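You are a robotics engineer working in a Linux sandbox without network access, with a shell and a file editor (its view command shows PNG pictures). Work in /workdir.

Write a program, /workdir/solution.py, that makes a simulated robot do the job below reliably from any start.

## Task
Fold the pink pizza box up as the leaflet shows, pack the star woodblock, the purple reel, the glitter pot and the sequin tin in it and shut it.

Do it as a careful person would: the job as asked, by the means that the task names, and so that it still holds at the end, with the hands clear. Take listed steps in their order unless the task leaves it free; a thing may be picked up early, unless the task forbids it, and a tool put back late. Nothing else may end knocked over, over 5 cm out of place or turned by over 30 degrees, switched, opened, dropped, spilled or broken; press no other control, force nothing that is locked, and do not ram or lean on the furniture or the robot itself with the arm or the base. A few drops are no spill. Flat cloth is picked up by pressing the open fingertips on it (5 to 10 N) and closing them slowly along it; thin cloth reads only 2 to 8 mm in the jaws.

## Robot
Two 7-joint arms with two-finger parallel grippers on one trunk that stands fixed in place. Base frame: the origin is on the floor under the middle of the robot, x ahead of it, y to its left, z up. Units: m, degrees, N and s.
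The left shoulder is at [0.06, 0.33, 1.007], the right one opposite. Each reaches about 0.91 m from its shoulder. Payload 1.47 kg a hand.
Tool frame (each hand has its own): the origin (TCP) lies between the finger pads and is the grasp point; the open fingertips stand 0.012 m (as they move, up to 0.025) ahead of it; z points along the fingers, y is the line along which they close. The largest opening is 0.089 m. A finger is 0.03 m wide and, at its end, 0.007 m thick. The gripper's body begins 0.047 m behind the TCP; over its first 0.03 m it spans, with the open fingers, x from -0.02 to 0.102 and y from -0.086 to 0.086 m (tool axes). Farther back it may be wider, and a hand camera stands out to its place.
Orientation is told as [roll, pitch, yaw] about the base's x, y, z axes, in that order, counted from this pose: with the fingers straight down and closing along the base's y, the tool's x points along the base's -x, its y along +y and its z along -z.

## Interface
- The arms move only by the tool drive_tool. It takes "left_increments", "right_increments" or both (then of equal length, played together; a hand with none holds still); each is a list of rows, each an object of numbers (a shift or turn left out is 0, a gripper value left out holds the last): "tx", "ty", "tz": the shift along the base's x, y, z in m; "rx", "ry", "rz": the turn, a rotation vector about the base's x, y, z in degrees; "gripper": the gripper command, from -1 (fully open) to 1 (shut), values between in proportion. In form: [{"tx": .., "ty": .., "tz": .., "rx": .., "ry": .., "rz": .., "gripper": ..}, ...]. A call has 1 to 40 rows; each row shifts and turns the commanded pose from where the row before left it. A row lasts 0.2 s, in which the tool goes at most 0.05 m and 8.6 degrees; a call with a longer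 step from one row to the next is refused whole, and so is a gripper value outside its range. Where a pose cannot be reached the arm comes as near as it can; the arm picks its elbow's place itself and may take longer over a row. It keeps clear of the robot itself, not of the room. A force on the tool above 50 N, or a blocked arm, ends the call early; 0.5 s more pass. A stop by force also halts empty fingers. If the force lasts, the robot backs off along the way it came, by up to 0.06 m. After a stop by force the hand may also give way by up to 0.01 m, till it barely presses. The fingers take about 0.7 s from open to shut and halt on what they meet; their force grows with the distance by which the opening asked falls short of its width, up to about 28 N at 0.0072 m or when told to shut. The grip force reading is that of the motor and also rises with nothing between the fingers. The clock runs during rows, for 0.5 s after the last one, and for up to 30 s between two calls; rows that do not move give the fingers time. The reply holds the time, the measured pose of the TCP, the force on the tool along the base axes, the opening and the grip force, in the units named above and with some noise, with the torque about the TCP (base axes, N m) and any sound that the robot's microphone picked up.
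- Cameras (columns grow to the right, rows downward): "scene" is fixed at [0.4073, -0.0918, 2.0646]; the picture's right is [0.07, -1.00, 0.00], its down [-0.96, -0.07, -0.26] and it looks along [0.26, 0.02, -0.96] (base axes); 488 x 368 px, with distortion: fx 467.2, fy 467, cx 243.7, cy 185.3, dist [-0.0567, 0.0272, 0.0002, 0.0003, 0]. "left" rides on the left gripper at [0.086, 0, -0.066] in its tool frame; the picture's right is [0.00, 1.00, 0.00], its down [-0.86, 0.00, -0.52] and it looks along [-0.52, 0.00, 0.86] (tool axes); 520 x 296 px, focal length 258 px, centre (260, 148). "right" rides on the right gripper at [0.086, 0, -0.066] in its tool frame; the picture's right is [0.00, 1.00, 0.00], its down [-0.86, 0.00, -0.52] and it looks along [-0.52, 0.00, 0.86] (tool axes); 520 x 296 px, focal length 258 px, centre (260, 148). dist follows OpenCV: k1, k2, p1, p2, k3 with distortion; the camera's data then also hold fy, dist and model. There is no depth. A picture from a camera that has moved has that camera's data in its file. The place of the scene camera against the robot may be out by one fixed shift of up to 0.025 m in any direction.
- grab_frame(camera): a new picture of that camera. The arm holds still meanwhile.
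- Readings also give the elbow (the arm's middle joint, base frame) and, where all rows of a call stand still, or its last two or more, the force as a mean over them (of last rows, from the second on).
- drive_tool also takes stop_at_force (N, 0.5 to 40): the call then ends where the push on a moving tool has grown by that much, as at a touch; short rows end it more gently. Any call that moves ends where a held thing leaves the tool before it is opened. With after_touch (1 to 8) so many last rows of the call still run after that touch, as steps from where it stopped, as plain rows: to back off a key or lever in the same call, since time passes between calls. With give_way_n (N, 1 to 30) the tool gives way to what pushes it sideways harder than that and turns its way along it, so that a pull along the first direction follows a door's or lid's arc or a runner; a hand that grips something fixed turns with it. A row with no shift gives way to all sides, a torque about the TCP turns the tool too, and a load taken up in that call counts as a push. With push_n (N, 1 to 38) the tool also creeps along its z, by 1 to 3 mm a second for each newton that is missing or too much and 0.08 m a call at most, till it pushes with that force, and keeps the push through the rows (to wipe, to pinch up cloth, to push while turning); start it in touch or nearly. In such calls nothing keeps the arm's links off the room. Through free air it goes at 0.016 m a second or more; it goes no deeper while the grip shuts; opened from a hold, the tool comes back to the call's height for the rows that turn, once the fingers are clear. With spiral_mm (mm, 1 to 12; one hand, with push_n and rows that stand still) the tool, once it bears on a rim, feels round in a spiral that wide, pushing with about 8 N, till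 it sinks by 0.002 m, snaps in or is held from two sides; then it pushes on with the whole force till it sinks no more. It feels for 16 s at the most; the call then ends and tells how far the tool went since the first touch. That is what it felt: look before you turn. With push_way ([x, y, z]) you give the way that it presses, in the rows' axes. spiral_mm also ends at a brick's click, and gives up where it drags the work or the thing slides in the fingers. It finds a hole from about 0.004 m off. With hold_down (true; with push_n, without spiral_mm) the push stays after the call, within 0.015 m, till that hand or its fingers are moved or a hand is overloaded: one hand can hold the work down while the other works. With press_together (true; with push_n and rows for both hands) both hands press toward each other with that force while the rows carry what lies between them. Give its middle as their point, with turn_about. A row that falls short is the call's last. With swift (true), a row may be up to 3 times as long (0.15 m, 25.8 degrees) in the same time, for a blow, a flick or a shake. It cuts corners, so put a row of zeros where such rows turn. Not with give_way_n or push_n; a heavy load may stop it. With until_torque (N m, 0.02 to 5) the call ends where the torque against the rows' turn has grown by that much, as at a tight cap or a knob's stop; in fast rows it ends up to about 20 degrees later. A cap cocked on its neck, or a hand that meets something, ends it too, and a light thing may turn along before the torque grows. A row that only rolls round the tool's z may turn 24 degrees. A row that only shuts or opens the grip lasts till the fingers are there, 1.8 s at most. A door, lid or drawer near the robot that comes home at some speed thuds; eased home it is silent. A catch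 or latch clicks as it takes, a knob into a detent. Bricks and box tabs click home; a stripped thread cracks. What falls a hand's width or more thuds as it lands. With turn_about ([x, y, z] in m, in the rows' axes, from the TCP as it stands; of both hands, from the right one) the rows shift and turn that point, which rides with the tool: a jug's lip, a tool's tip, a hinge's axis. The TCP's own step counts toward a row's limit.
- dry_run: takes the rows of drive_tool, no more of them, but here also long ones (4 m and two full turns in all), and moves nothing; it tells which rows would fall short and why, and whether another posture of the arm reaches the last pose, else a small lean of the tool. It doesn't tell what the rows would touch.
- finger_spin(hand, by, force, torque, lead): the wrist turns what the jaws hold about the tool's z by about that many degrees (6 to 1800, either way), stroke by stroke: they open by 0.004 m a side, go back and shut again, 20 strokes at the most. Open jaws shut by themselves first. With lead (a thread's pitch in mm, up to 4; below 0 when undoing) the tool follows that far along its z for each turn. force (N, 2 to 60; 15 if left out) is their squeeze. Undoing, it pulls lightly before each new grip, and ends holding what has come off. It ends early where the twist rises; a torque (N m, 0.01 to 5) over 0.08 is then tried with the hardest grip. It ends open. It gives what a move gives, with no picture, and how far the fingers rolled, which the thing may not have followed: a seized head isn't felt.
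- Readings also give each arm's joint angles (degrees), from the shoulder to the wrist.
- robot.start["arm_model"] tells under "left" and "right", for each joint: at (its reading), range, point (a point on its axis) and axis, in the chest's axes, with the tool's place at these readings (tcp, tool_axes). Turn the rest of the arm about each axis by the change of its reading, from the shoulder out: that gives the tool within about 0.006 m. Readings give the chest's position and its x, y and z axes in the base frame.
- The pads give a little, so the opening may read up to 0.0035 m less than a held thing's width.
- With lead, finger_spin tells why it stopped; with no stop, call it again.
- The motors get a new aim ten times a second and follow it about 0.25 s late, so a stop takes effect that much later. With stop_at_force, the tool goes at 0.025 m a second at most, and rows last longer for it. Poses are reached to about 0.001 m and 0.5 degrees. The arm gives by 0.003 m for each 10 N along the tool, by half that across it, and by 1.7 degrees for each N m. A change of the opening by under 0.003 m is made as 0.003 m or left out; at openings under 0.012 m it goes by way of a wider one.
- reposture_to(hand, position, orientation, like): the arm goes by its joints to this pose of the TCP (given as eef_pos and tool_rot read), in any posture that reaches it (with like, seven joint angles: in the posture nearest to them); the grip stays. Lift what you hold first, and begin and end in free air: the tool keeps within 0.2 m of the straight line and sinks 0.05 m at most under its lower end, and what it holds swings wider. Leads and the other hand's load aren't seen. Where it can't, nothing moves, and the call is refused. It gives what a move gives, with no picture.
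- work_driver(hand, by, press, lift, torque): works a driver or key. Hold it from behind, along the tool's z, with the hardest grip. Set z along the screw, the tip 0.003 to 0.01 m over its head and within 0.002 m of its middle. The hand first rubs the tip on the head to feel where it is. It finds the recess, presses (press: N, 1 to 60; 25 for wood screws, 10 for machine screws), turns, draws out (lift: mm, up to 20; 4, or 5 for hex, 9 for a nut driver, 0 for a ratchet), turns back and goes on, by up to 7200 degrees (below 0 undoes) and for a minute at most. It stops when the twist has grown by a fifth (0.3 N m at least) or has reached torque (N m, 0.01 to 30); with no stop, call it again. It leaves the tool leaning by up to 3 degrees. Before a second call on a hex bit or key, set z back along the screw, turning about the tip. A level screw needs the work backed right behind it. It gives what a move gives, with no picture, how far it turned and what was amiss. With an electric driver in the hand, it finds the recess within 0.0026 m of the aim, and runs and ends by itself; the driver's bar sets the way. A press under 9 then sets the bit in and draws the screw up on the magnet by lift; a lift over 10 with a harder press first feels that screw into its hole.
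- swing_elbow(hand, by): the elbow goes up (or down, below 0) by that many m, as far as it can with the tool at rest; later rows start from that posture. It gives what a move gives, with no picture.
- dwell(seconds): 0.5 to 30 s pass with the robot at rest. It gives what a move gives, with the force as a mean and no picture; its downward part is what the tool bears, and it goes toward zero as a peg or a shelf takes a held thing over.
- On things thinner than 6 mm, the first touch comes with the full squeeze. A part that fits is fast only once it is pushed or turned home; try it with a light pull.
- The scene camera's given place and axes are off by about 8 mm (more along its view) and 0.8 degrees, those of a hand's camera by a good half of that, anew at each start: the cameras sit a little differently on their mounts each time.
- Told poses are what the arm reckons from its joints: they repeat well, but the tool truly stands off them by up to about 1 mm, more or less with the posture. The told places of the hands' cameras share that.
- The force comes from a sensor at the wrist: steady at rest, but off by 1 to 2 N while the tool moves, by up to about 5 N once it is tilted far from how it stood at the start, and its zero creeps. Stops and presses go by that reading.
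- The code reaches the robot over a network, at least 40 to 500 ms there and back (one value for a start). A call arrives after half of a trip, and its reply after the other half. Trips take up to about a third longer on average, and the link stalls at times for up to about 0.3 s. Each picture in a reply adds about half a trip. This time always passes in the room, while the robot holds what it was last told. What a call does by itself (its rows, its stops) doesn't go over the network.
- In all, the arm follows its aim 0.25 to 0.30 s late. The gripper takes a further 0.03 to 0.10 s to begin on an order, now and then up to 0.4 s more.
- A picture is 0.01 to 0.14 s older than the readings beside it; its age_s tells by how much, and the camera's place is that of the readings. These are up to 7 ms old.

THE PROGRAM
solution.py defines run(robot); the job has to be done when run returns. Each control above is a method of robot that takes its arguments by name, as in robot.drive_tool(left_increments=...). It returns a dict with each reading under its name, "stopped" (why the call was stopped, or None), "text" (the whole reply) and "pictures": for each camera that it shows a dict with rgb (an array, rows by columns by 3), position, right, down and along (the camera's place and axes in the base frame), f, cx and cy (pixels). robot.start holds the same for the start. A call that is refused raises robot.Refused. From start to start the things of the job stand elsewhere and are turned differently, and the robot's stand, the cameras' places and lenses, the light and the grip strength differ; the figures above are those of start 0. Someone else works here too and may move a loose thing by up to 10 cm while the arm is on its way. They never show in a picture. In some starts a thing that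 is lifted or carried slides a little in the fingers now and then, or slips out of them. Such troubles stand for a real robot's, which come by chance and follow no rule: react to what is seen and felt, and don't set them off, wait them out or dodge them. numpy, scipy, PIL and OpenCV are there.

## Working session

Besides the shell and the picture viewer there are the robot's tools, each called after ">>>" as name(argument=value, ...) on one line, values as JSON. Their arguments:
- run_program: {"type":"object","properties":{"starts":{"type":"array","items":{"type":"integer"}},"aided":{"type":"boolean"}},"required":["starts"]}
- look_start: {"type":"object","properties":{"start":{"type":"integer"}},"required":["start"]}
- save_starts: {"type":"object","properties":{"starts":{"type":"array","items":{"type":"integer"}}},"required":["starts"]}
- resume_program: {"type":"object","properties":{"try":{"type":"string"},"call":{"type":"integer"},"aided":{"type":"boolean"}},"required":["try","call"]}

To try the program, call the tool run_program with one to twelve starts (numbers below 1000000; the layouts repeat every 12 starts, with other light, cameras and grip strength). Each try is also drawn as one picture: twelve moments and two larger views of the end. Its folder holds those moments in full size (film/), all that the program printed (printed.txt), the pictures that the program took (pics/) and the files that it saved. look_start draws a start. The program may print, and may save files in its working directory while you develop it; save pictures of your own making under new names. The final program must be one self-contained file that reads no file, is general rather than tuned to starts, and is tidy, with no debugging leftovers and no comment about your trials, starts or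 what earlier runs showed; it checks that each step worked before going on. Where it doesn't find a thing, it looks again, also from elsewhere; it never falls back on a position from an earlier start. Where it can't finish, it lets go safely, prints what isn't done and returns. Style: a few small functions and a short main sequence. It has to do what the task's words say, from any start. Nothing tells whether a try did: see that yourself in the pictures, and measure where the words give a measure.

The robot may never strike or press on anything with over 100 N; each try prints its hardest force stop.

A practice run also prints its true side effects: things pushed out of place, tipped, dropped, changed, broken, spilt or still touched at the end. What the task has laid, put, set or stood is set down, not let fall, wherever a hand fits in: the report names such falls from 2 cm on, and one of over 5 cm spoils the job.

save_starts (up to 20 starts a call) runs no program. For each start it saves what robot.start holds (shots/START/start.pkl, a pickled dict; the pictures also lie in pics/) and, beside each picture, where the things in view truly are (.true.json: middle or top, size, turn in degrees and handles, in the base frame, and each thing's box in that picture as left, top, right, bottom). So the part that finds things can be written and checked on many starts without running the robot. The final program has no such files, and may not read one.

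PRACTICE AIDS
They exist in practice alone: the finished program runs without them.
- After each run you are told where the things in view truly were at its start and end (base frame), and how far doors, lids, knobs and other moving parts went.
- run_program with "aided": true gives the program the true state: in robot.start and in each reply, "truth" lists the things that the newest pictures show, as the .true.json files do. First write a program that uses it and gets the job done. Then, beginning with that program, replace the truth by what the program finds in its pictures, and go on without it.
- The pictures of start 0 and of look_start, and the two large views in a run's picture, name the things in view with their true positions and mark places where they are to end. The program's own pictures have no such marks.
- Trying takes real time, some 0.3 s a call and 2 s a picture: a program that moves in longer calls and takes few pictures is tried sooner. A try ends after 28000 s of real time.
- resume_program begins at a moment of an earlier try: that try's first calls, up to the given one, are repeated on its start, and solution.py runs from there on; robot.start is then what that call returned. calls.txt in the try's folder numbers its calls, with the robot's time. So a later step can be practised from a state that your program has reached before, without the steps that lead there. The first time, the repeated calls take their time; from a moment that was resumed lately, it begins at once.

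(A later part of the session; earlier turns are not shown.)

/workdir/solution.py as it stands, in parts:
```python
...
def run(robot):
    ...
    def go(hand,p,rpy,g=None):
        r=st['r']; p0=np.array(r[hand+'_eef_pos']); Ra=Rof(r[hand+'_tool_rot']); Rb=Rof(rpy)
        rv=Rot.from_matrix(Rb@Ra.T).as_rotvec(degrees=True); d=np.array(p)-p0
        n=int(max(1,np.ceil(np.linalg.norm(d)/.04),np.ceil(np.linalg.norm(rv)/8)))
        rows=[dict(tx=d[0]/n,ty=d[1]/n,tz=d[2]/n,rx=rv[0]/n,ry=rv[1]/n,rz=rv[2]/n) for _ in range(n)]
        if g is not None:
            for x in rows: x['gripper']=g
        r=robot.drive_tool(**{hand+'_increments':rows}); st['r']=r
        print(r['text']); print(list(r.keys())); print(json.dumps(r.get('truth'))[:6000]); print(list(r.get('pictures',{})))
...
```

View /workdir/a.png

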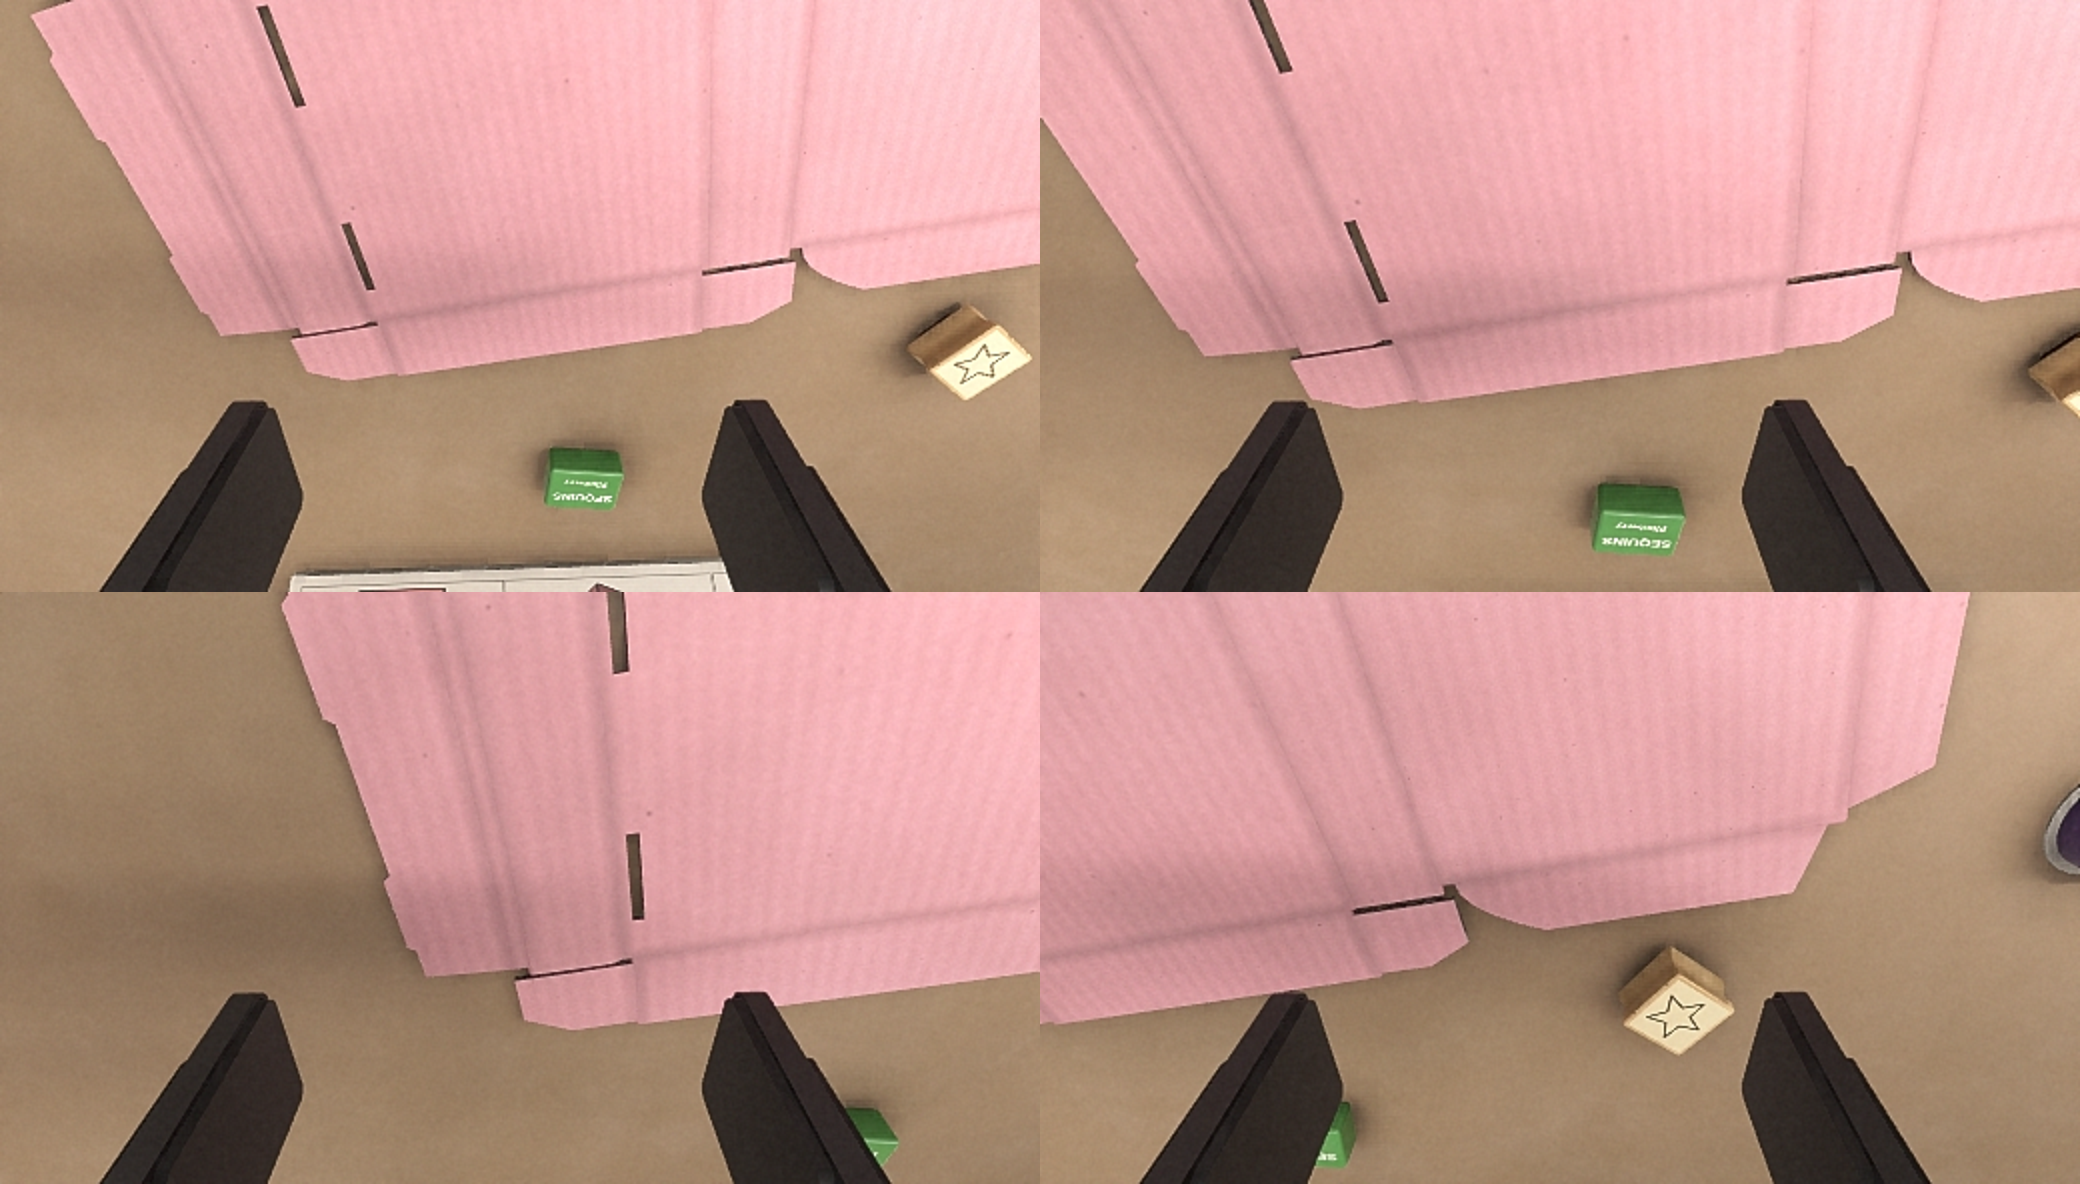

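View /workdir/b.png

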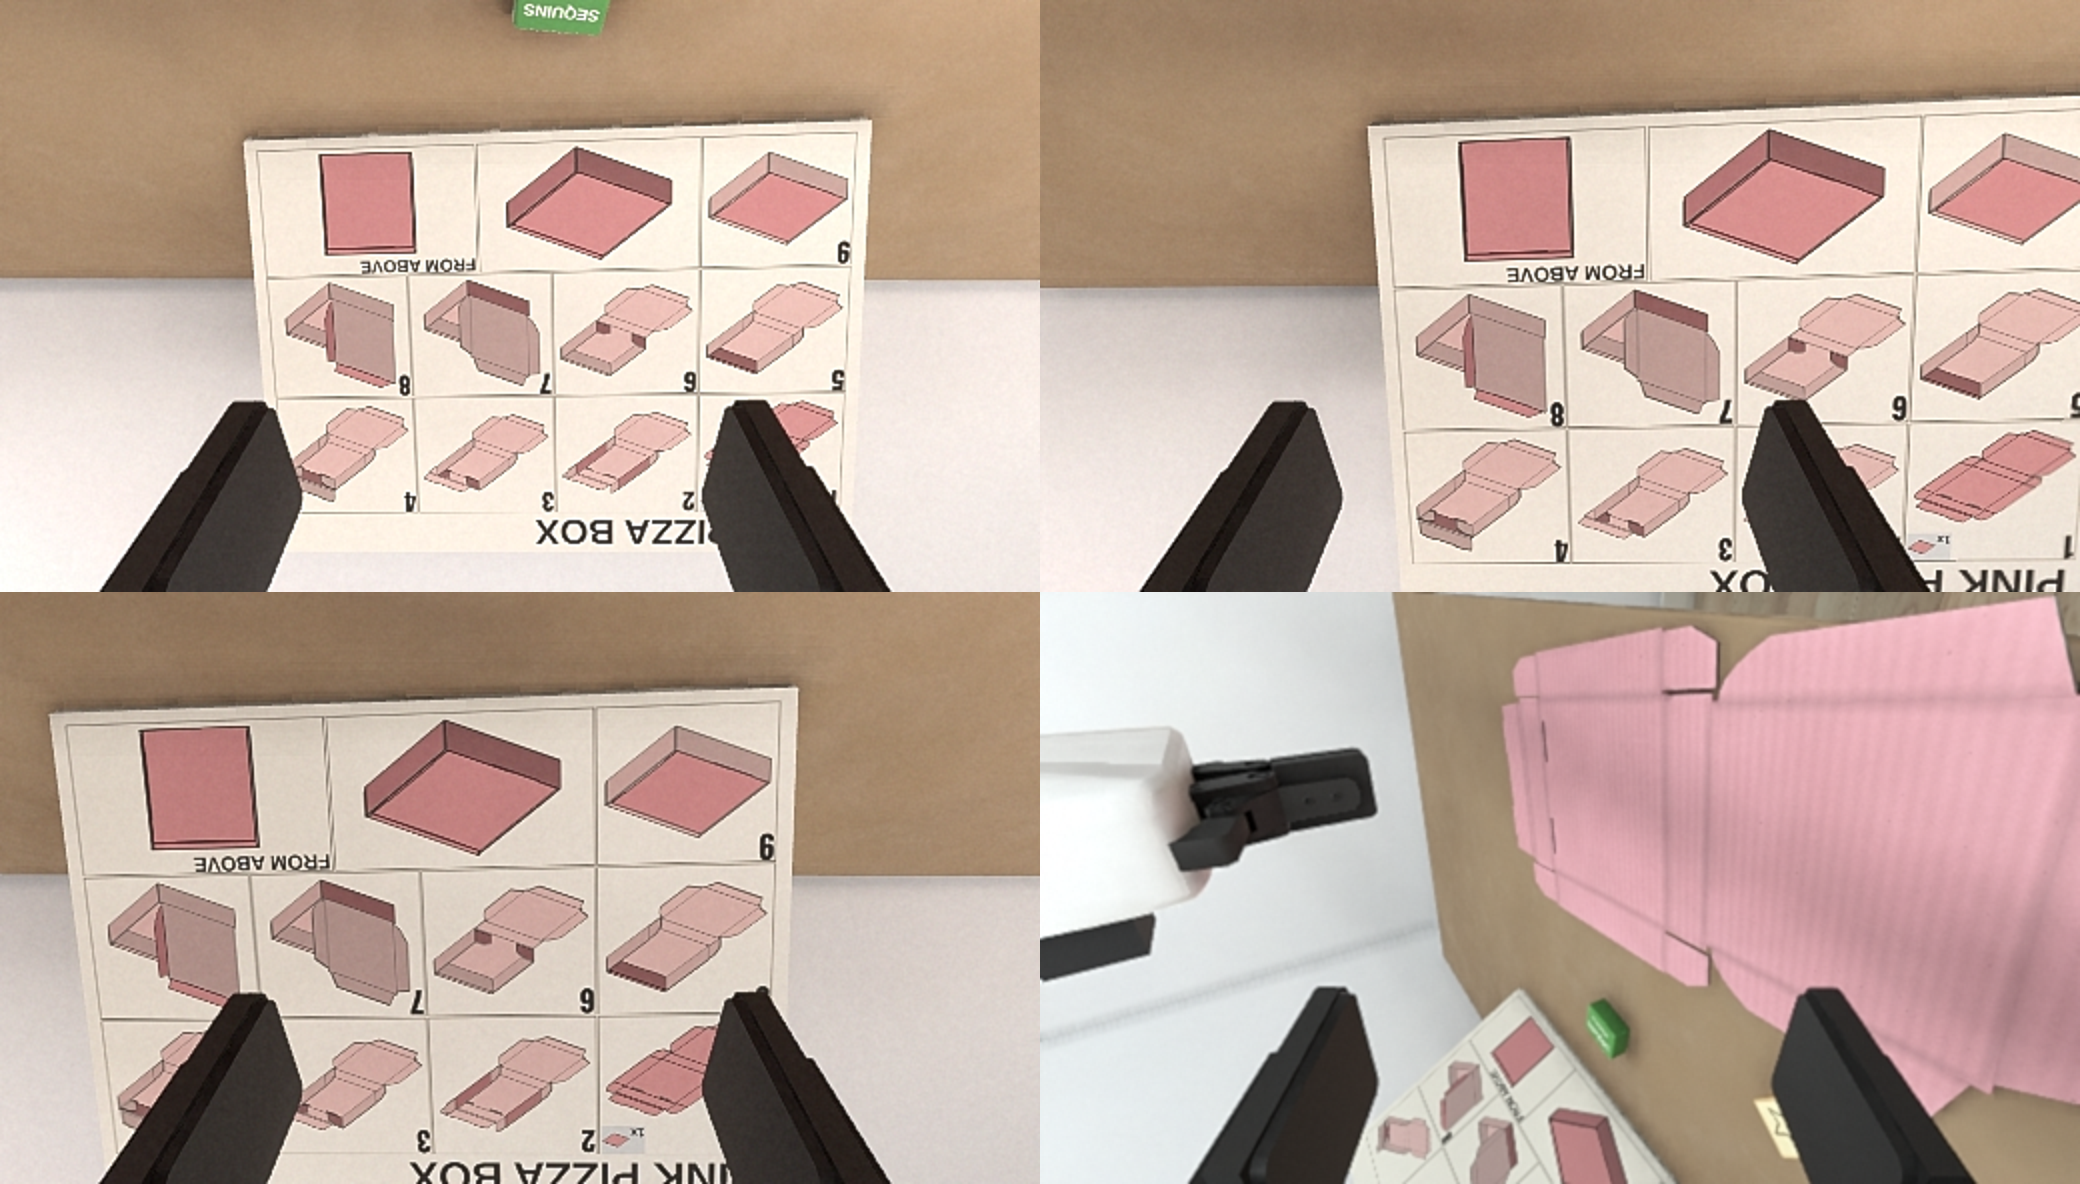

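View /workdir/runs/002_start0/film.png

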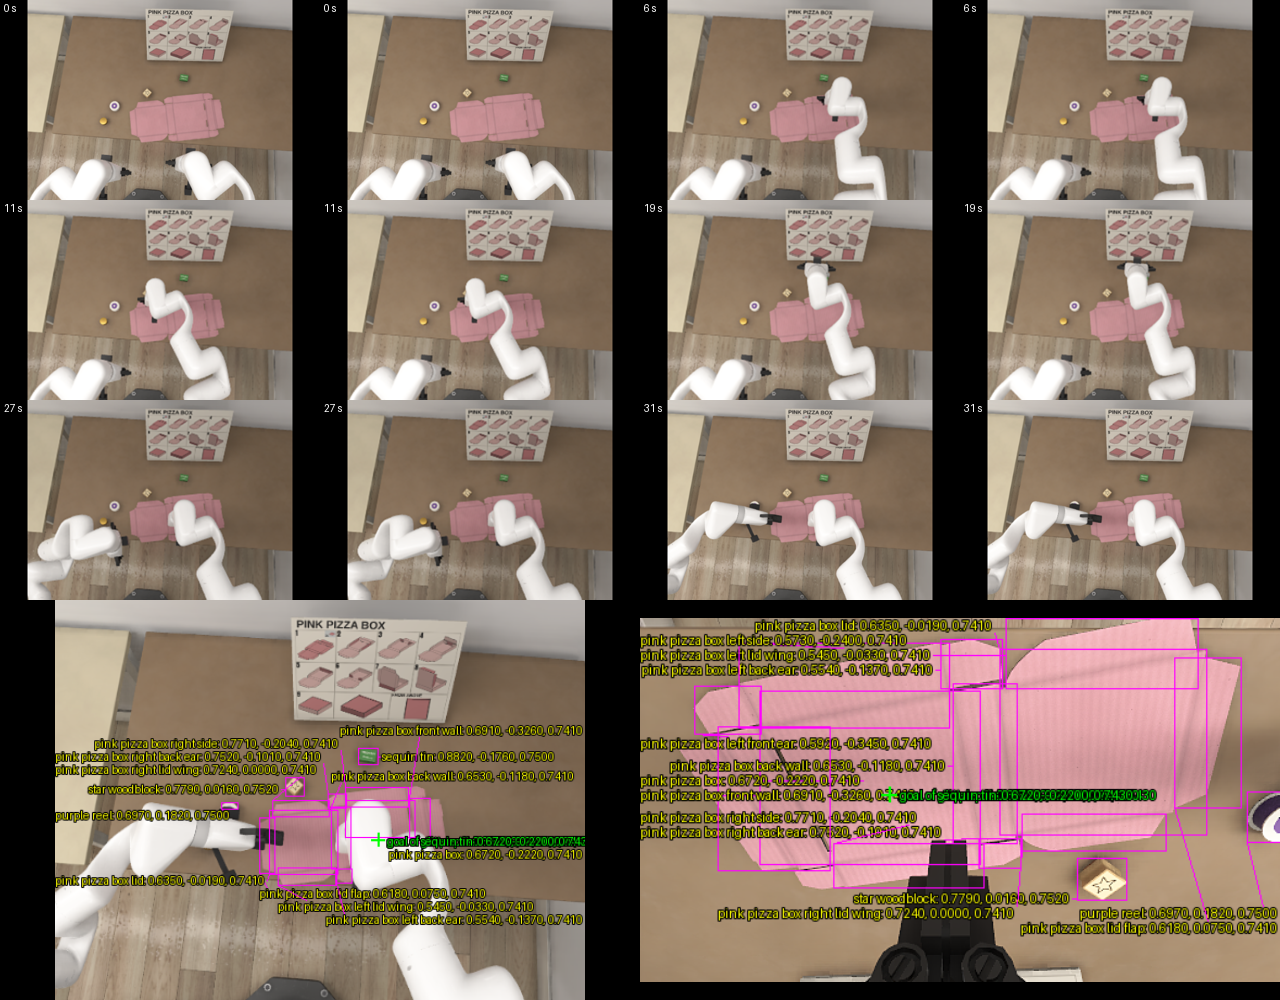

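```bash
cd /workdir; cat > dev/ortho.py <<'EOF'
import numpy as np, json, cv2, sys
def load(f):
    c=json.load(open(f+'.json')); c['rgb']=cv2.imread(f+'.png')[:,:,::-1].copy()
    for k in ('position','right','down','along'): c[k]=np.array(c[k])
    return c
def proj(c,P):
    d=P-c['position']; z=d@c['along']; x=d@c['right']/z; y=d@c['down']/z
    if 'dist' in c:
        k1,k2,p1,p2,k3=c['dist']; r2=x*x+y*y; s=1+k1*r2+k2*r2*r2+k3*r2**3
        x,y=x*s+2*p1*x*y+p2*(r2+2*x*x), y*s+p1*(r2+2*y*y)+2*p2*x*y
    return np.stack([c['f']*x+c['cx'],c.get('fy',c['f'])*y+c['cy']],-1)
def ortho(c,cen,yaw,z,xr,yr,res):
    xs=np.arange(xr[0],xr[1],res); ys=np.arange(yr[0],yr[1],res)
    Y,X=np.meshgrid(ys,xs); a=np.radians(yaw)
    P=np.stack([cen[0]+X*np.cos(a)-Y*np.sin(a),cen[1]+X*np.sin(a)+Y*np.cos(a),0*X+z],-1)
    uv=(proj(c,P)-0.5).astype(np.float32)
    im=cv2.remap(c['rgb'],uv[...,0],uv[...,1],cv2.INTER_CUBIC)
    for v in np.arange(-.3,.4,.01):
        j=int(round((v-yr[0])/res)); i=int(round((v-xr[0])/res)); k=int(round(v*100))
        if 0<=j<im.shape[1]:
            im[::6,j]=(0,0,255) if k%5==0 else (0,160,160)
            cv2.putText(im,str(k),(j,12),0,.4,(0,0,0))
        if 0<=i<im.shape[0]:
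            im[i,::6]=(0,0,255) if k%5==0 else (0,160,160)
            cv2.putText(im,str(k),(0,i),0,.4,(0,0,0))
    return im
if __name__=='__main__':
    a=ortho(load('runs/002_start0/pics/007_right'),(.672,-.222),10.3,.743,(-.02,.135),(-.18,0),.0002)
    b=ortho(load('runs/002_start0/pics/010_right'),(.672,-.222),10.3,.743,(-.02,.135),(.07,.33),.0002)
    cv2.imwrite('a.png',np.hstack([a,b])[:,:,::-1])
EOF
python3 dev/ortho.py; python3 - <<'EOF'
import json,numpy as np
acc={}
for s in range(12):
  seen=set()
  for cam in ('scene','left','right'):
    t=json.load(open(f'/workdir/shots/{s}/pics/000_{cam}.true.json'))['things']
    T={x['name']:x for x in t}
    T0={x['name']:x for x in json.load(open(f'/workdir/shots/{s}/pics/000_scene.true.json'))['things']}
    b=T0['pink pizza box']; c=np.array(b['centre'])
    far=[x for x in T0.values() if x['name'].endswith('box lid flap') or x['name'].endswith('box lid')]
    d=np.array(far[-1]['centre'])-c; a=np.arctan2(d[1],d[0])-np.pi/2
    R=np.array([[np.cos(a),-np.sin(a),0],[np.sin(a),np.cos(a),0],[0,0,1]])
    for n,x in T.items():
        if 'pivot' in x and n not in seen:
            seen.add(n)
            acc.setdefault(n,[]).append(np.r_[(np.array(x['pivot'])-c)@R,(np.array(x['centre'])-c)@R])
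for n,v in acc.items():
    if 'pizza' in n: print(n,len(v),np.round(np.mean(v,0)*1000,1))
EOF
```

```text
Traceback (most recent call last):
  File "<stdin>", line 11, in <module>
IndexError: list index out of range
```

View /workdir/a.png

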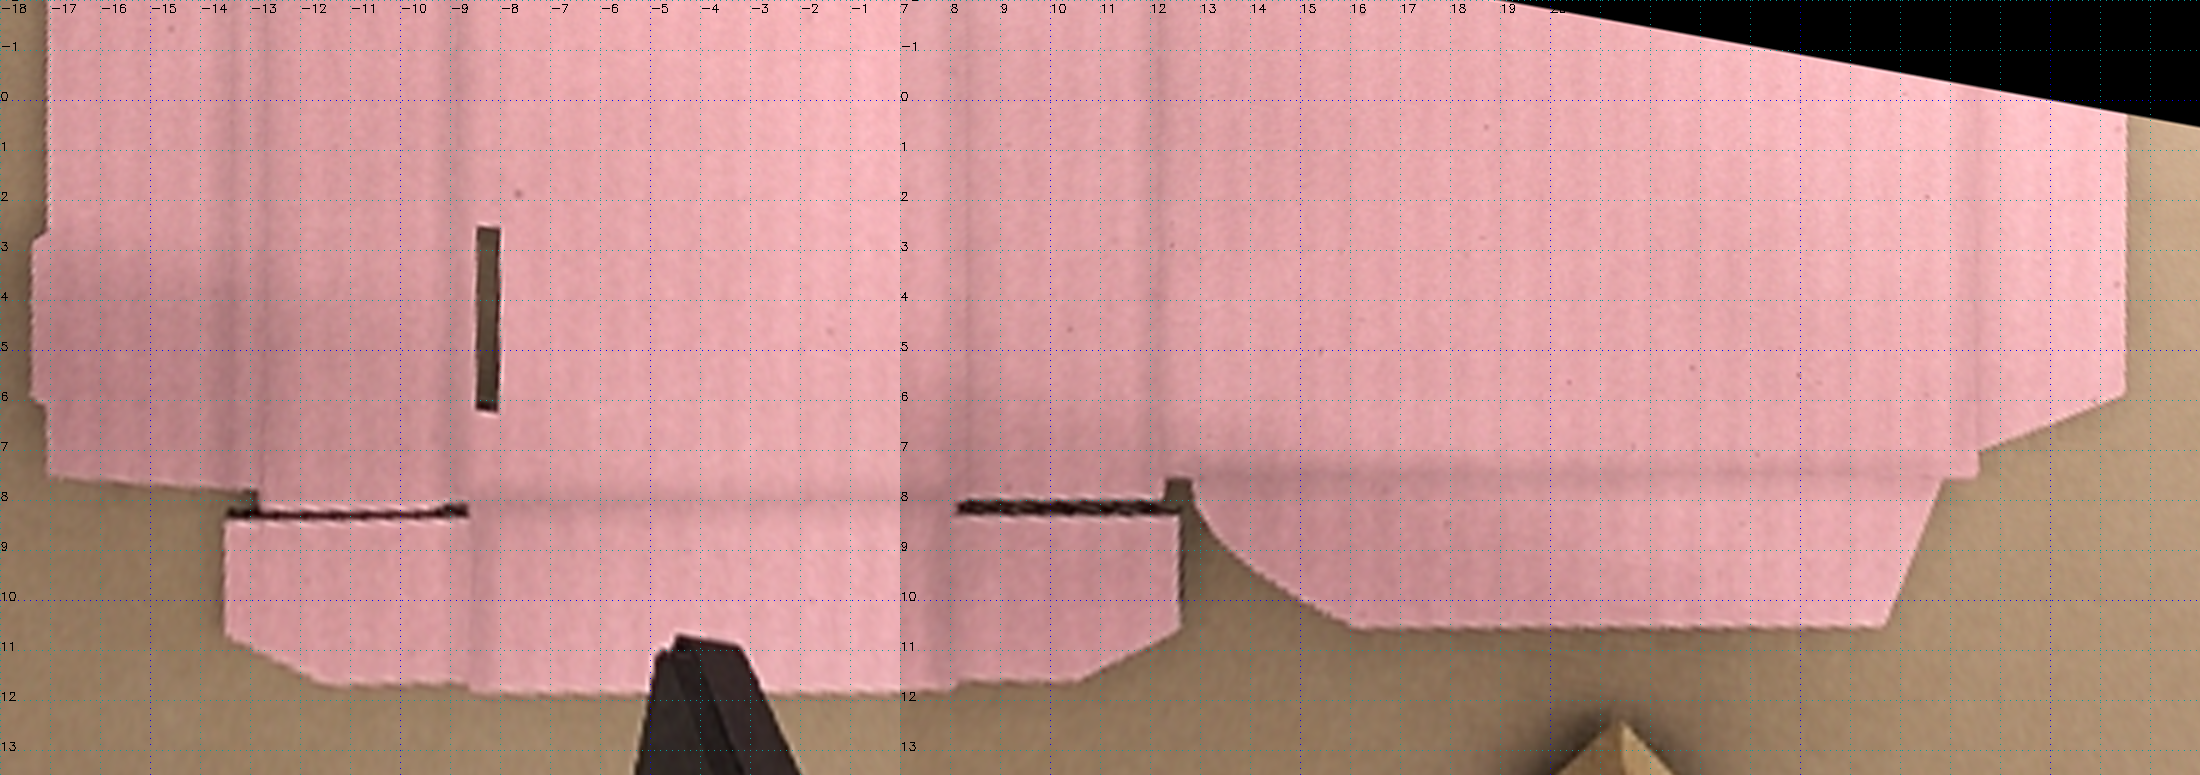

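```bash
cd /workdir; cat > dev/kin.py <<'EOF'
import numpy as np, pickle
from scipy.spatial.transform import Rotation as Rot
from scipy.optimize import least_squares
S=pickle.load(open('/workdir/shots/0/start.pkl','rb'))
M=S['arm_model']; CH=np.array([0,0,1.007])
def rod(a,t):
    K=np.array([[0,-a[2],a[1]],[a[2],0,-a[0]],[-a[1],a[0],0]]); return np.eye(3)+np.sin(t)*K+(1-np.cos(t))*K@K
def fk(h,q,all=False):
    m=M[h]; R=np.eye(3); t=np.zeros(3); pts=[]
    for i in range(7):
        a=np.array(m['axis'][i]); a=a/np.linalg.norm(a); p=np.array(m['point'][i])
        pts.append(R@p+t+CH)
        r=rod(a,np.radians(q[i]-m['at'][i])); t=t+R@(p-r@p); R=R@r
    P=R@np.array(m['tcp'])+t+CH; A=R@np.array(m['tool_axes']).T
    return (P,A,np.array(pts)) if all else (P,A)
def ik(h,p,R,q0=None):
    m=M[h]; rg=np.array(m['range'])
    q0=np.clip(np.array(m['at'] if q0 is None else q0,float),rg[:,0]+1,rg[:,1]-1)
    lo,hi=rg[:,0].copy(),rg[:,1].copy(); lo[6]=-720; hi[6]=720
    def f(q):
        P,A=fk(h,q); return np.r_[(P-p)*1000,Rot.from_matrix(A@R.T).as_rotvec(degrees=True)*3,(q-q0)*.003]
    s=least_squares(f,q0,bounds=(lo,hi),max_nfev=60); q=s.x; q[6]=(q[6]+180)%360-180
    return q,np.linalg.norm(s.fun[:6])
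R0=np.diag([-1.,1,-1])
def Rof(rpy): return Rot.from_euler('xyz',rpy,degrees=True).as_matrix()@R0
if __name__=='__main__':
    print(fk('right',[19.4, 40.1, -14.4, 71.9, 9.7, 69.1, -175.2]))
    for h in ('left','right'):
        for yaw in (0,90,180,-90):
            print(h,yaw,*[np.round(x,1) for x in ik(h,np.array([.6,0,.77]),Rof([0,0,yaw]))])
    for tilt in (0,10,20,30,40,50,60,70):
        for r in np.arange(.66,.92,.004):
            q,e=ik('right',np.array([.06+r,-.33,.755]),Rof([0,-tilt,0]),[0,60,0,60,0,40,0])
            if e>.7: break
            ql=q
        print(tilt,round(r-.004,3),np.round(ql))
EOF
python3 dev/kin.py
```

```text
(array([ 0.70015232, -0.21892891,  0.90132705]), array([[-9.99998430e-01, -3.13435746e-04,  1.78071924e-03],
       [-3.17881254e-04,  9.99996841e-01, -2.51918073e-03],
       [-1.77998404e-03, -2.51968280e-03, -9.99995281e-01]]))
left 0 [  34.3   45.1   -3.7   84.9    3.5   50.2 -150.6] 0.0
left 90 [ 45.3  46.7 -18.3  84.4  16.9  51.6 -68.2] 0.0
left 180 [ 17.5  46.7  18.4  84.4 -17.   51.6  41.1] 0.0
left -90 [ 22.9  45.7  11.2  84.7 -10.3  50.7 127.3] 0.0
right 0 [  58.7   52.5  -37.8   83.1   35.6   56.6 -168. ] 0.0
right 90 [ 53.1  49.4 -29.3  83.8  27.4  53.9 106.1] 0.0
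right 180 [ 51.1  48.6 -26.4  84.   24.6  53.2  17.6] 0.0
right -90 [ 53.9  49.8 -30.5  83.7  28.5  54.3 -74.5] 0.0
0 0.724 [  -4.   78.   15.   28.  -15.   75. -177.]
10 0.764 [  -5.   78.   17.   32.  -19.   62. -175.]
20 0.804 [  -0.   84.    1.   23.   -1.   53. -180.]
30 0.832 [  5.  83. -16.  30.  21.  38. 174.]
40 0.856 [  1.  90.  -4.  23.   5.  27. 179.]
50 0.868 [  4.  92. -14.  25.  24.  13. 170.]
60 0.868 [  5.  95.  -8.  26.  35.  -1. 155.]
70 0.86 [ -0. 101.  21.  23.  12. -15. 148.]
```

```bash
cd /workdir; cat > dev/lib.py <<'EOF'
import numpy as np, json, pickle, cv2
from scipy.spatial.transform import Rotation as Rot
R0=np.diag([-1.,1,-1]); UP=np.array([0,0,1.])
def Rof(rpy): return Rot.from_euler('xyz',rpy,degrees=True).as_matrix()@R0
def rpy(R): return Rot.from_matrix(R@R0).as_euler('xyz',degrees=True)
def rot(axis,deg): return Rot.from_rotvec(np.array(axis,float)/np.linalg.norm(axis)*deg,degrees=True).as_matrix()
def unit(v): v=np.array(v,float); return v/np.linalg.norm(v)
def frame(z,x):
    z=unit(z); x=unit(np.array(x,float)-z*(z@np.array(x,float))); return np.stack([x,np.cross(z,x),z],1)
def ahead(w): return 0.012+np.sqrt(.055**2-(.035465-(.0889-w)/2)**2)-.042039
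def grip(w): return float(np.clip(1-2*w/.0889,-1,1))
np.set_printoptions(precision=4,suppress=True,linewidth=200)
class Bot:
    def __init__(s,robot): s.robot=robot; s.r=robot.start; s.T={}; s.note(s.r); s.n=0
    def note(s,r):
        for t in r.get('truth') or []: s.T[t['name'].replace('pink pizza box ','')]=t
    def pose(s,h): return np.array(s.r[h+'_eef_pos']),Rof(s.r[h+'_tool_rot'])
    def call(s,name,**k):
        r=getattr(s.robot,name)(**k); s.note(r); s.n+=1
        if 'left_eef_pos' in r: s.r=r
        extra=[l for l in r['text'].split('\n') if not l.startswith(('left_','right_','chest','time_s','left joints','right joints'))]
        if extra and name!='grab_frame': print('   >>',s.n,' | '.join(extra)[:400])
        return r
    def rows(s,h,way,step=.04,turn=8):
        p,R=s.pose(h); out=[]
        for w in way:
            q,Q=np.array(w[0],float),w[1]; g=w[2] if len(w)>2 else None
            d=q-p; rv=Rot.from_matrix(Q@R.T).as_rotvec(degrees=True)
            n=int(max(1,np.ceil(np.linalg.norm(d)/step-1e-6),np.ceil(np.linalg.norm(rv)/turn-1e-6)))
            for i in range(n):
                row=dict(zip(('tx','ty','tz','rx','ry','rz'),map(float,np.r_[d,rv]/n)))
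                if g is not None: row['gripper']=grip(g)
                out.append(row)
            p,R=q,Q
        return out
    def play(s,h,way,step=.04,turn=8,**k):
        rows=s.rows(h,way,step,turn)
        for i in range(0,len(rows),40):
            r=s.call('drive_tool',**{h+'_increments':rows[i:i+40]},**k)
            if r['stopped']: break
        return r
    def go(s,h,p,R,w=None,**k): return s.play(h,[(p,R,w)],**k)
    def repose(s,h,p,R,like=None):
        k={} if like is None else dict(like=list(map(float,like)))
        return s.call('reposture_to',hand=h,position=list(map(float,p)),orientation=list(map(float,rpy(R))),**k)
    def snap(s,c): return s.call('grab_frame',camera=c)
    def box(s):
        b=s.T['pink pizza box']; return np.array(b['centre']),b['yaw']
    def show(s,tag,h=None):
        r=s.r; out=f"[{s.n}] t={r['time_s']} {tag}"
        for x in ([h] if h else ('left','right')):
            out+=f" {x[0].upper()} p={r[x+'_eef_pos']} r={r[x+'_tool_rot']} F={r[x+'_ft_force']} w={r[x+'_opening']} g={r[x+'_finger_force']}"
        print(out)
        tr=r.get('truth') or []
        a={t['name'].replace('pink pizza box ',''):t['now'] for t in tr if 'now' in t and abs(t['now'])>.4}
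        b=[(t['centre'],t['yaw'],t['tilt']) for t in tr if t['name']=='pink pizza box']
        print('       ',b,a)
EOF
cat > dev/mk.sh <<'EOF'
#!/bin/bash
cat /workdir/dev/lib.py /workdir/dev/exp.py > /workdir/solution.py
EOF
chmod +x dev/mk.sh
cat > dev/exp.py <<'EOF'
def run(robot):
    b=Bot(robot); c,_=b.box(); c[2]=.74; B=rot(UP,10.3); X,Y=B[:,0],B[:,1]
    P=lambda x,y,z:c+B@np.array([x,y,z])
    RL=frame(-UP-.5*Y,X)
    b.repose('left',P(0,.2,.15),RL); b.show('l')
    tip=P(0,.15,.003); b.go('left',tip+UP*.015-RL[:,2]*ahead(0),RL,0); b.show('l')
    p,_=b.pose('left'); b.go('left',p-UP*.03,RL,stop_at_force=4,step=.003); b.show('touch','left')
    b.call('drive_tool',left_increments=[{}]*3); b.show('zero','left')
    b.call('drive_tool',left_increments=[{'tz':-.002},{},{},{}]); b.show('2mm','left')
    b.call('drive_tool',left_increments=[{}]*3); b.show('zero','left')
    b.call('dwell',seconds=2); b.show('dwell','left')
    b.call('drive_tool',left_increments=[{}]*8,push_n=15,hold_down=True,push_way=[0,0,-1]); b.show('hold','left')
    RR=frame(-UP,-Y)
    b.repose('right',P(-.09,0,.15),RR); b.show('r'); print(b.r['right_joint angles'])
    w=.05
    b.go('right',P(-.125+w/2,0,.015+ahead(w)),RR,w); b.snap('right'); b.show('r')
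    p,_=b.pose('right'); b.go('right',p-UP*.03,RR,stop_at_force=3,step=.002); b.show('touch')
    b.snap('left'); b.snap('right')
    b.call('drive_tool',right_increments=[{'tz':.001},{},{}]); b.show('up')
    for i in range(3):
        p,_=b.pose('right'); b.go('right',p+X*.003,RR,step=.001); b.show('in')
    b.snap('scene')
EOF
dev/mk.sh
```

```text
(no output)
```

>>> run_program(starts=[0], aided=true)

```text
start 0: the program ran to its end; ended at 34 s after 19 calls; force stops 0; side effects: kit box lid is still touched; picture: runs/003_start0/film.png
truly, at the start (base frame, m): pink pizza box middle [0.672, -0.222, 0.741], turned 10.0 degrees; star woodblock middle [0.779, 0.016, 0.752], turned -37.0 degrees; pink pizza box inside top [0.672, -0.22, 0.743], turned 10.0 degrees; purple reel middle [0.697, 0.182, 0.75], turned -25.0 degrees; glitter pot middle [0.612, 0.229, 0.752], turned 99.0 degrees; sequin tin middle [0.882, -0.176, 0.75], turned -95.0 degrees; pink pizza box left back ear middle [0.554, -0.137, 0.741], turned to 0.0 degrees (shut 90.0, open 0.0); pink pizza box left side middle [0.573, -0.24, 0.741], turned to 0.0 degrees (shut 90.0, open 0.0); pink pizza box left lid wing middle [0.545, -0.033, 0.741], turned to 0.0 degrees (shut 90.0, open 0.0); pink pizza box left front ear middle [0.592, -0.345, 0.741], turned to 0.0 degrees (shut 90.0, open 0.0); pink pizza box back wall middle [0.653, -0.118, 0.741], turned to -0.0 degrees (shut 90.0, open 0.0); pink pizza box lid middle [0.635, -0.019, 0.741], turned to 0.0 degrees (shut 90.0, open 0.0); pink pizza box lid flap middle [0.618, 0.075, 0.741], turned to 0.0 degrees (shut 90.0, open 0.0); pink pizza box front wall middle [0.691, -0.326, 0.741], turned to -0.0 degrees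 (shut 90.0, open 0.0); pink pizza box wall top middle [0.695, -0.348, 0.741], turned to 0.0 degrees (shut 90.0, open 0.0); pink pizza box inner wall middle [0.699, -0.37, 0.741], turned to 0.0 degrees (shut 90.0, open 0.0)
truly, at the end (base frame, m): pink pizza box middle [0.674, -0.224, 0.742], turned 10.0 degrees; star woodblock middle [0.779, 0.016, 0.752], turned -37.0 degrees; pink pizza box inside top [0.674, -0.222, 0.743], turned 10.0 degrees; purple reel middle [0.697, 0.182, 0.75], turned -25.0 degrees; glitter pot middle [0.612, 0.229, 0.752], turned 99.0 degrees; sequin tin middle [0.882, -0.176, 0.75], turned -95.0 degrees; pink pizza box left side middle [0.575, -0.241, 0.742], turned to 0.0 degrees (shut 90.0, open 0.0); pink pizza box lid middle [0.638, -0.02, 0.741], turned to 0.0 degrees (shut 90.0, open 0.0); pink pizza box back wall middle [0.656, -0.119, 0.741], turned to -0.0 degrees (shut 90.0, open 0.0); pink pizza box left lid wing middle [0.547, -0.034, 0.741], turned to 0.0 degrees (shut 90.0, open 0.0); pink pizza box left back ear middle [0.557, -0.138, 0.742], turned to 0.0 degrees (shut 90.0, open 0.0); pink pizza box right lid wing middle [0.727, -0.002, 0.741], turned to 0.0 degrees (shut 90.0, open 0.0); pink pizza box left front ear middle [0.594, -0.346, 0.742], turned to 0.0 degrees (shut 90.0, open 0.0); pink pizza box right back ear middle [0.754, -0.102, 0.742], turned to 0.0 degrees (shut 90.0, open 0.0); pink pizza box front wall middle [0.693, -0.328, 0.742], turned to 0.0 degrees (shut 90.0, open 0.0); pink pizza box wall top middle [0.697, -0.35, 0.742], turned to 0.0 degrees (shut 90.0, open 0.0)
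truly, parts that move: pink pizza box left back ear turns from 90 (shut) to 0 (open) degrees: 0 at the start, 0 to 0 on the way, 0 at the end; pink pizza box left side turns from 90 (shut) to 0 (open) degrees: 0 at the start, 0 to 0 on the way, 0 at the end; pink pizza box left lid wing turns from 90 (shut) to 0 (open) degrees: 0 at the start, 0 to 0 on the way, 0 at the end; pink pizza box left front ear turns from 90 (shut) to 0 (open) degrees: 0 at the start, 0 to 0 on the way, 0 at the end; pink pizza box back wall turns from 90 (shut) to 0 (open) degrees: -0 at the start, -0 to -0 on the way, -0 at the end; pink pizza box lid turns from 90 (shut) to 0 (open) degrees: 0 at the start, 0 to 0 on the way, 0 at the end; pink pizza box lid flap turns from 90 (shut) to 0 (open) degrees: 0 at the start, 0 to 0 on the way, 0 at the end; pink pizza box front wall turns from 90 (shut) to 0 (open) degrees: -0 at the start, -0 to -0 on the way, 0 at the end
 F=[-0.4, 0.4, 0.6] w=0.0 g=22.3
        [([0.672, -0.222, 0.742], 10.0, 0)] {}
[5] t=10.6 2mm L p=[0.6434, -0.0641, 0.7662] r=[26.6, 0.1, -169.7] F=[-1.4, 0.4, 3.1] w=0.0 g=22.4
        [([0.673, -0.222, 0.742], 10.0, 0)] {}
[6] t=12.1 zero L p=[0.6434, -0.0641, 0.7662] r=[26.6, 0.1, -169.7] F=[-1.4, 0.3, 3.0] w=0.0 g=22.9
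        [([0.673, -0.222, 0.742], 10.0, 0)] {}
[7] t=14.8 dwell L p=[0.6434, -0.0641, 0.7662] r=[26.6, 0.1, -169.6] F=[-1.3, 0.3, 3.1] w=0.0 g=22.8
        [([0.673, -0.222, 0.742], 10.0, 0)] {}
[8] t=17.3 hold L p=[0.6448, -0.0647, 0.7651] r=[27.1, 0.4, -169.7] F=[-5.1, 3.1, 15.3] w=0.0 g=22.8
        [([0.674, -0.223, 0.741], 10.0, 0)] {}
[9] t=22.3 r L p=[0.645, -0.0648, 0.7651] r=[27.1, 0.4, -169.7] F=[-4.8, 2.8, 14.8] w=0.0 g=22.6 R p=[0.5828, -0.2388, 0.8903] r=[0.1, -0.1, 100.2] F=[-0.2, 0.2, 0.0] w=0.0889 g=0.1
        [([0.674, -0.223, 0.742], 10.0, 0)] {}
[65.2, 32.0, -64.4, 107.8, 33.0, 61.6, 67.2]
[11] t=23.9 r L p=[0.645, -0.0648, 0.7651] r=[27.1, 0.4, -169.7] F=[-4.3, 2.6, 14.6] w=0.0 g=22.2 R p=[0.574, -0.24, 0.7778] r=[-0.1, 0.0, 100.3] F=[-0.2, 0.0, -0.2] w=0.0499 g=0.0
        [([0.674, -0.223, 0.742], 10.0, 0)] {}
   >> 12 stopped in row 9 (right hand): the force on the tool changed by as much as was asked; the commanded pose now lies on the row's line, as far along as the tool got
[12] t=26.9 touch L p=[0.6451, -0.0648, 0.7651] r=[27.1, 0.4, -169.7] F=[-4.6, 2.7, 14.8] w=0.0 g=22.4 R p=[0.5743, -0.2387, 0.7656] r=[-0.1, 0.0, 100.3] F=[-0.1, -0.1, 0.5] w=0.0499 g=0.0
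        [([0.674, -0.223, 0.742], 10.0, 0)] {}
[15] t=29.1 up L p=[0.6451, -0.0648, 0.7651] r=[27.1, 0.4, -169.7] F=[-4.6, 2.8, 14.9] w=0.0 g=22.9 R p=[0.574, -0.2396, 0.7658] r=[-0.1, 0.0, 100.3] F=[0.0, 0.0, 0.2] w=0.0499 g=0.0
        [([0.674, -0.223, 0.742], 10.0, 0)] {}
[16] t=30.6 in L p=[0.6451, -0.0648, 0.7651] r=[27.1, 0.4, -169.7] F=[-4.6, 2.6, 14.7] w=0.0 g=22.7 R p=[0.577, -0.2384, 0.7664] r=[-0.1, 0.0, 100.3] F=[-0.1, 0.1, 0.1] w=0.0499 g=0.1
        [([0.674, -0.223, 0.742], 10.0, 0)] {}
[17] t=32.0 in L p=[0.6451, -0.0648, 0.7651] r=[27.1, 0.4, -169.7] F=[-4.5, 2.8, 14.8] w=0.0 g=22.0 R p=[0.5801, -0.238, 0.7662] r=[-0.1, 0.0, 100.3] F=[-0.3, 0.0, 0.0] w=0.0499 g=0.0
        [([0.674, -0.223, 0.742], 10.0, 0)] {}
[18] t=33.6 in L p=[0.6451, -0.0648, 0.7651] r=[27.1, 0.4, -169.7] F=[-4.0, 2.4, 14.3] w=0.0 g=23.0 R p=[0.5829, -0.2376, 0.7658] r=[0.0, 0.0, 100.3] F=[0.0, 0.0, 0.0] w=0.0499 g=0.1
        [([0.674, -0.224, 0.742], 10.0, 0)] {}
```

```bash
cd /workdir; cat $(ls -d runs/* | tail -1)/printed.txt
```

```text
[1] t=3.9 l L p=[0.6365, -0.0252, 0.8894] r=[26.5, -0.2, -169.8] F=[-0.6, 0.6, 0.3] w=0.0889 g=0.0 R p=[0.4239, -0.1851, 1.0286] r=[0.0, 0.0, 0.0] F=[-0.1, -0.2, -0.2] w=0.0889 g=0.1
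        [([0.672, -0.222, 0.741], 10.0, 0)] {}
[2] t=5.3 l L p=[0.6442, -0.0637, 0.7827] r=[26.6, 0.2, -169.6] F=[0.3, 0.1, 0.6] w=0.0 g=22.2 R p=[0.4238, -0.1851, 1.0286] r=[0.0, 0.0, 0.0] F=[0.0, -0.1, -0.1] w=0.0889 g=0.0
        [([0.672, -0.222, 0.741], 10.0, 0)] {}
   >> 3 stopped in row 8 (left hand): the force on the tool changed by as much as was asked; the commanded pose now lies on the row's line, as far along as the tool got
[3] t=7.6 touch L p=[0.6434, -0.0647, 0.7665] r=[26.5, 0.1, -169.6] F=[-0.6, 0.4, 1.2] w=0.0 g=22.4
        [([0.672, -0.222, 0.742], 10.0, 0)] {}
[4] t=9.0 zero L p=[0.6423, -0.0636, 0.7666] r=[26.5, 0.1, -169.6] F=[-0.4, 0.4, 0.6] w=0.0 g=22.3
        [([0.672, -0.222, 0.742], 10.0, 0)] {}
[5] t=10.6 2mm L p=[0.6434, -0.0641, 0.7662] r=[26.6, 0.1, -169.7] F=[-1.4, 0.4, 3.1] w=0.0 g=22.4
        [([0.673, -0.222, 0.742], 10.0, 0)] {}
[6] t=12.1 zero L p=[0.6434, -0.0641, 0.7662] r=[26.6, 0.1, -169.7] F=[-1.4, 0.3, 3.0] w=0.0 g=22.9
        [([0.673, -0.222, 0.742], 10.0, 0)] {}
[7] t=14.8 dwell L p=[0.6434, -0.0641, 0.7662] r=[26.6, 0.1, -169.6] F=[-1.3, 0.3, 3.1] w=0.0 g=22.8
        [([0.673, -0.222, 0.742], 10.0, 0)] {}
[8] t=17.3 hold L p=[0.6448, -0.0647, 0.7651] r=[27.1, 0.4, -169.7] F=[-5.1, 3.1, 15.3] w=0.0 g=22.8
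        [([0.674, -0.223, 0.741], 10.0, 0)] {}
[9] t=22.3 r L p=[0.645, -0.0648, 0.7651] r=[27.1, 0.4, -169.7] F=[-4.8, 2.8, 14.8] w=0.0 g=22.6 R p=[0.5828, -0.2388, 0.8903] r=[0.1, -0.1, 100.2] F=[-0.2, 0.2, 0.0] w=0.0889 g=0.1
        [([0.674, -0.223, 0.742], 10.0, 0)] {}
[65.2, 32.0, -64.4, 107.8, 33.0, 61.6, 67.2]
[11] t=23.9 r L p=[0.645, -0.0648, 0.7651] r=[27.1, 0.4, -169.7] F=[-4.3, 2.6, 14.6] w=0.0 g=22.2 R p=[0.574, -0.24, 0.7778] r=[-0.1, 0.0, 100.3] F=[-0.2, 0.0, -0.2] w=0.0499 g=0.0
        [([0.674, -0.223, 0.742], 10.0, 0)] {}
   >> 12 stopped in row 9 (right hand): the force on the tool changed by as much as was asked; the commanded pose now lies on the row's line, as far along as the tool got
[12] t=26.9 touch L p=[0.6451, -0.0648, 0.7651] r=[27.1, 0.4, -169.7] F=[-4.6, 2.7, 14.8] w=0.0 g=22.4 R p=[0.5743, -0.2387, 0.7656] r=[-0.1, 0.0, 100.3] F=[-0.1, -0.1, 0.5] w=0.0499 g=0.0
        [([0.674, -0.223, 0.742], 10.0, 0)] {}
[15] t=29.1 up L p=[0.6451, -0.0648, 0.7651] r=[27.1, 0.4, -169.7] F=[-4.6, 2.8, 14.9] w=0.0 g=22.9 R p=[0.574, -0.2396, 0.7658] r=[-0.1, 0.0, 100.3] F=[0.0, 0.0, 0.2] w=0.0499 g=0.0
        [([0.674, -0.223, 0.742], 10.0, 0)] {}
[16] t=30.6 in L p=[0.6451, -0.0648, 0.7651] r=[27.1, 0.4, -169.7] F=[-4.6, 2.6, 14.7] w=0.0 g=22.7 R p=[0.577, -0.2384, 0.7664] r=[-0.1, 0.0, 100.3] F=[-0.1, 0.1, 0.1] w=0.0499 g=0.1
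        [([0.674, -0.223, 0.742], 10.0, 0)] {}
[17] t=32.0 in L p=[0.6451, -0.0648, 0.7651] r=[27.1, 0.4, -169.7] F=[-4.5, 2.8, 14.8] w=0.0 g=22.0 R p=[0.5801, -0.238, 0.7662] r=[-0.1, 0.0, 100.3] F=[-0.3, 0.0, 0.0] w=0.0499 g=0.0
        [([0.674, -0.223, 0.742], 10.0, 0)] {}
[18] t=33.6 in L p=[0.6451, -0.0648, 0.7651] r=[27.1, 0.4, -169.7] F=[-4.0, 2.4, 14.3] w=0.0 g=23.0 R p=[0.5829, -0.2376, 0.7658] r=[0.0, 0.0, 100.3] F=[0.0, 0.0, 0.0] w=0.0499 g=0.1
        [([0.674, -0.224, 0.742], 10.0, 0)] {}
```

```bash
cd /workdir; cat > dev/exp.py <<'EOF'
def run(robot):
    b=Bot(robot); c,_=b.box(); c[2]=.74; B=rot(UP,10.3); X,Y=B[:,0],B[:,1]
    P=lambda x,y,z:c+B@np.array([x,y,z])
    w=.04; a=6
    RR=rot(Y,-a)@frame(-UP,-Y); sg=np.sign(RR[:,1]@X)
    tcp=lambda e,R,w:e-R[:,2]*ahead(w)+sg*R[:,1]*w/2
    b.go('right',tcp(P(-.127,-.02,.03),RR,w),RR,w)
    p,_=b.pose('right'); b.go('right',p-UP*.04,RR,stop_at_force=3,step=.004); b.show('touch','right')
    p,R=b.pose('right'); print('tip',(p+R[:,2]*ahead(w)-sg*R[:,1]*w/2-c)@B)
    b.call('drive_tool',right_increments=[{'tz':.0007},{},{}]); b.show('up','right')
    b.call('drive_tool',right_increments=[dict(tx=X[0]*.001,ty=X[1]*.001)]*12,stop_at_force=3); b.show('in','right')
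    p,R=b.pose('right'); print('tip',(p+R[:,2]*ahead(w)-sg*R[:,1]*w/2-c)@B)
    b.snap('left')
    b.call('drive_tool',right_increments=[{}]*3+[dict(tz=.001)]*6,push_n=4,push_way=list(X)); b.snap('left'); b.show('lift','right')
    b.call('drive_tool',right_increments=[dict(tz=.001)]*8,push_n=3,push_way=list(X)); b.snap('left'); b.show('lift','right')
    p,R=b.pose('right'); print('tip',(p+R[:,2]*ahead(w)-sg*R[:,1]*w/2-c)@B)
    b.snap('right')
EOF
dev/mk.sh; cat > dev/sheet.py <<'EOF'
import sys,glob
from PIL import Image,ImageDraw
run=sorted(glob.glob('/workdir/runs/*'))[-1]
args=sys.argv[1:]
if args and args[0].startswith('runs/'): run='/workdir/'+args.pop(0)
cols=int(args[0]) if args else 3; sc=float(args[1]) if len(args)>1 else 1
fs=[f for f in sorted(glob.glob(run+'/pics/*.png')) if '/000_' not in f]
if len(args)>2: fs=eval('fs['+args[2]+']') if ':' in args[2] else [fs[int(i)] for i in args[2].split(',')]
w,h=int(520*sc),int(296*sc)
if any('scene' in f for f in fs): h=int(368*sc)
W=Image.new('RGB',(w*cols,h*((len(fs)+cols-1)//cols)))
for i,f in enumerate(fs):
    im=Image.open(f).convert('RGB'); im=im.resize((int(im.width*sc),int(im.height*sc)),Image.BICUBIC); ImageDraw.Draw(im).text((3,3),f.split('/')[-1][:-4],fill=(0,0,255))
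    W.paste(im,((i%cols)*w,(i//cols)*h))
W.save('/workdir/a.png'); print(run,len(fs))
EOF
```

```text
(no output)
```

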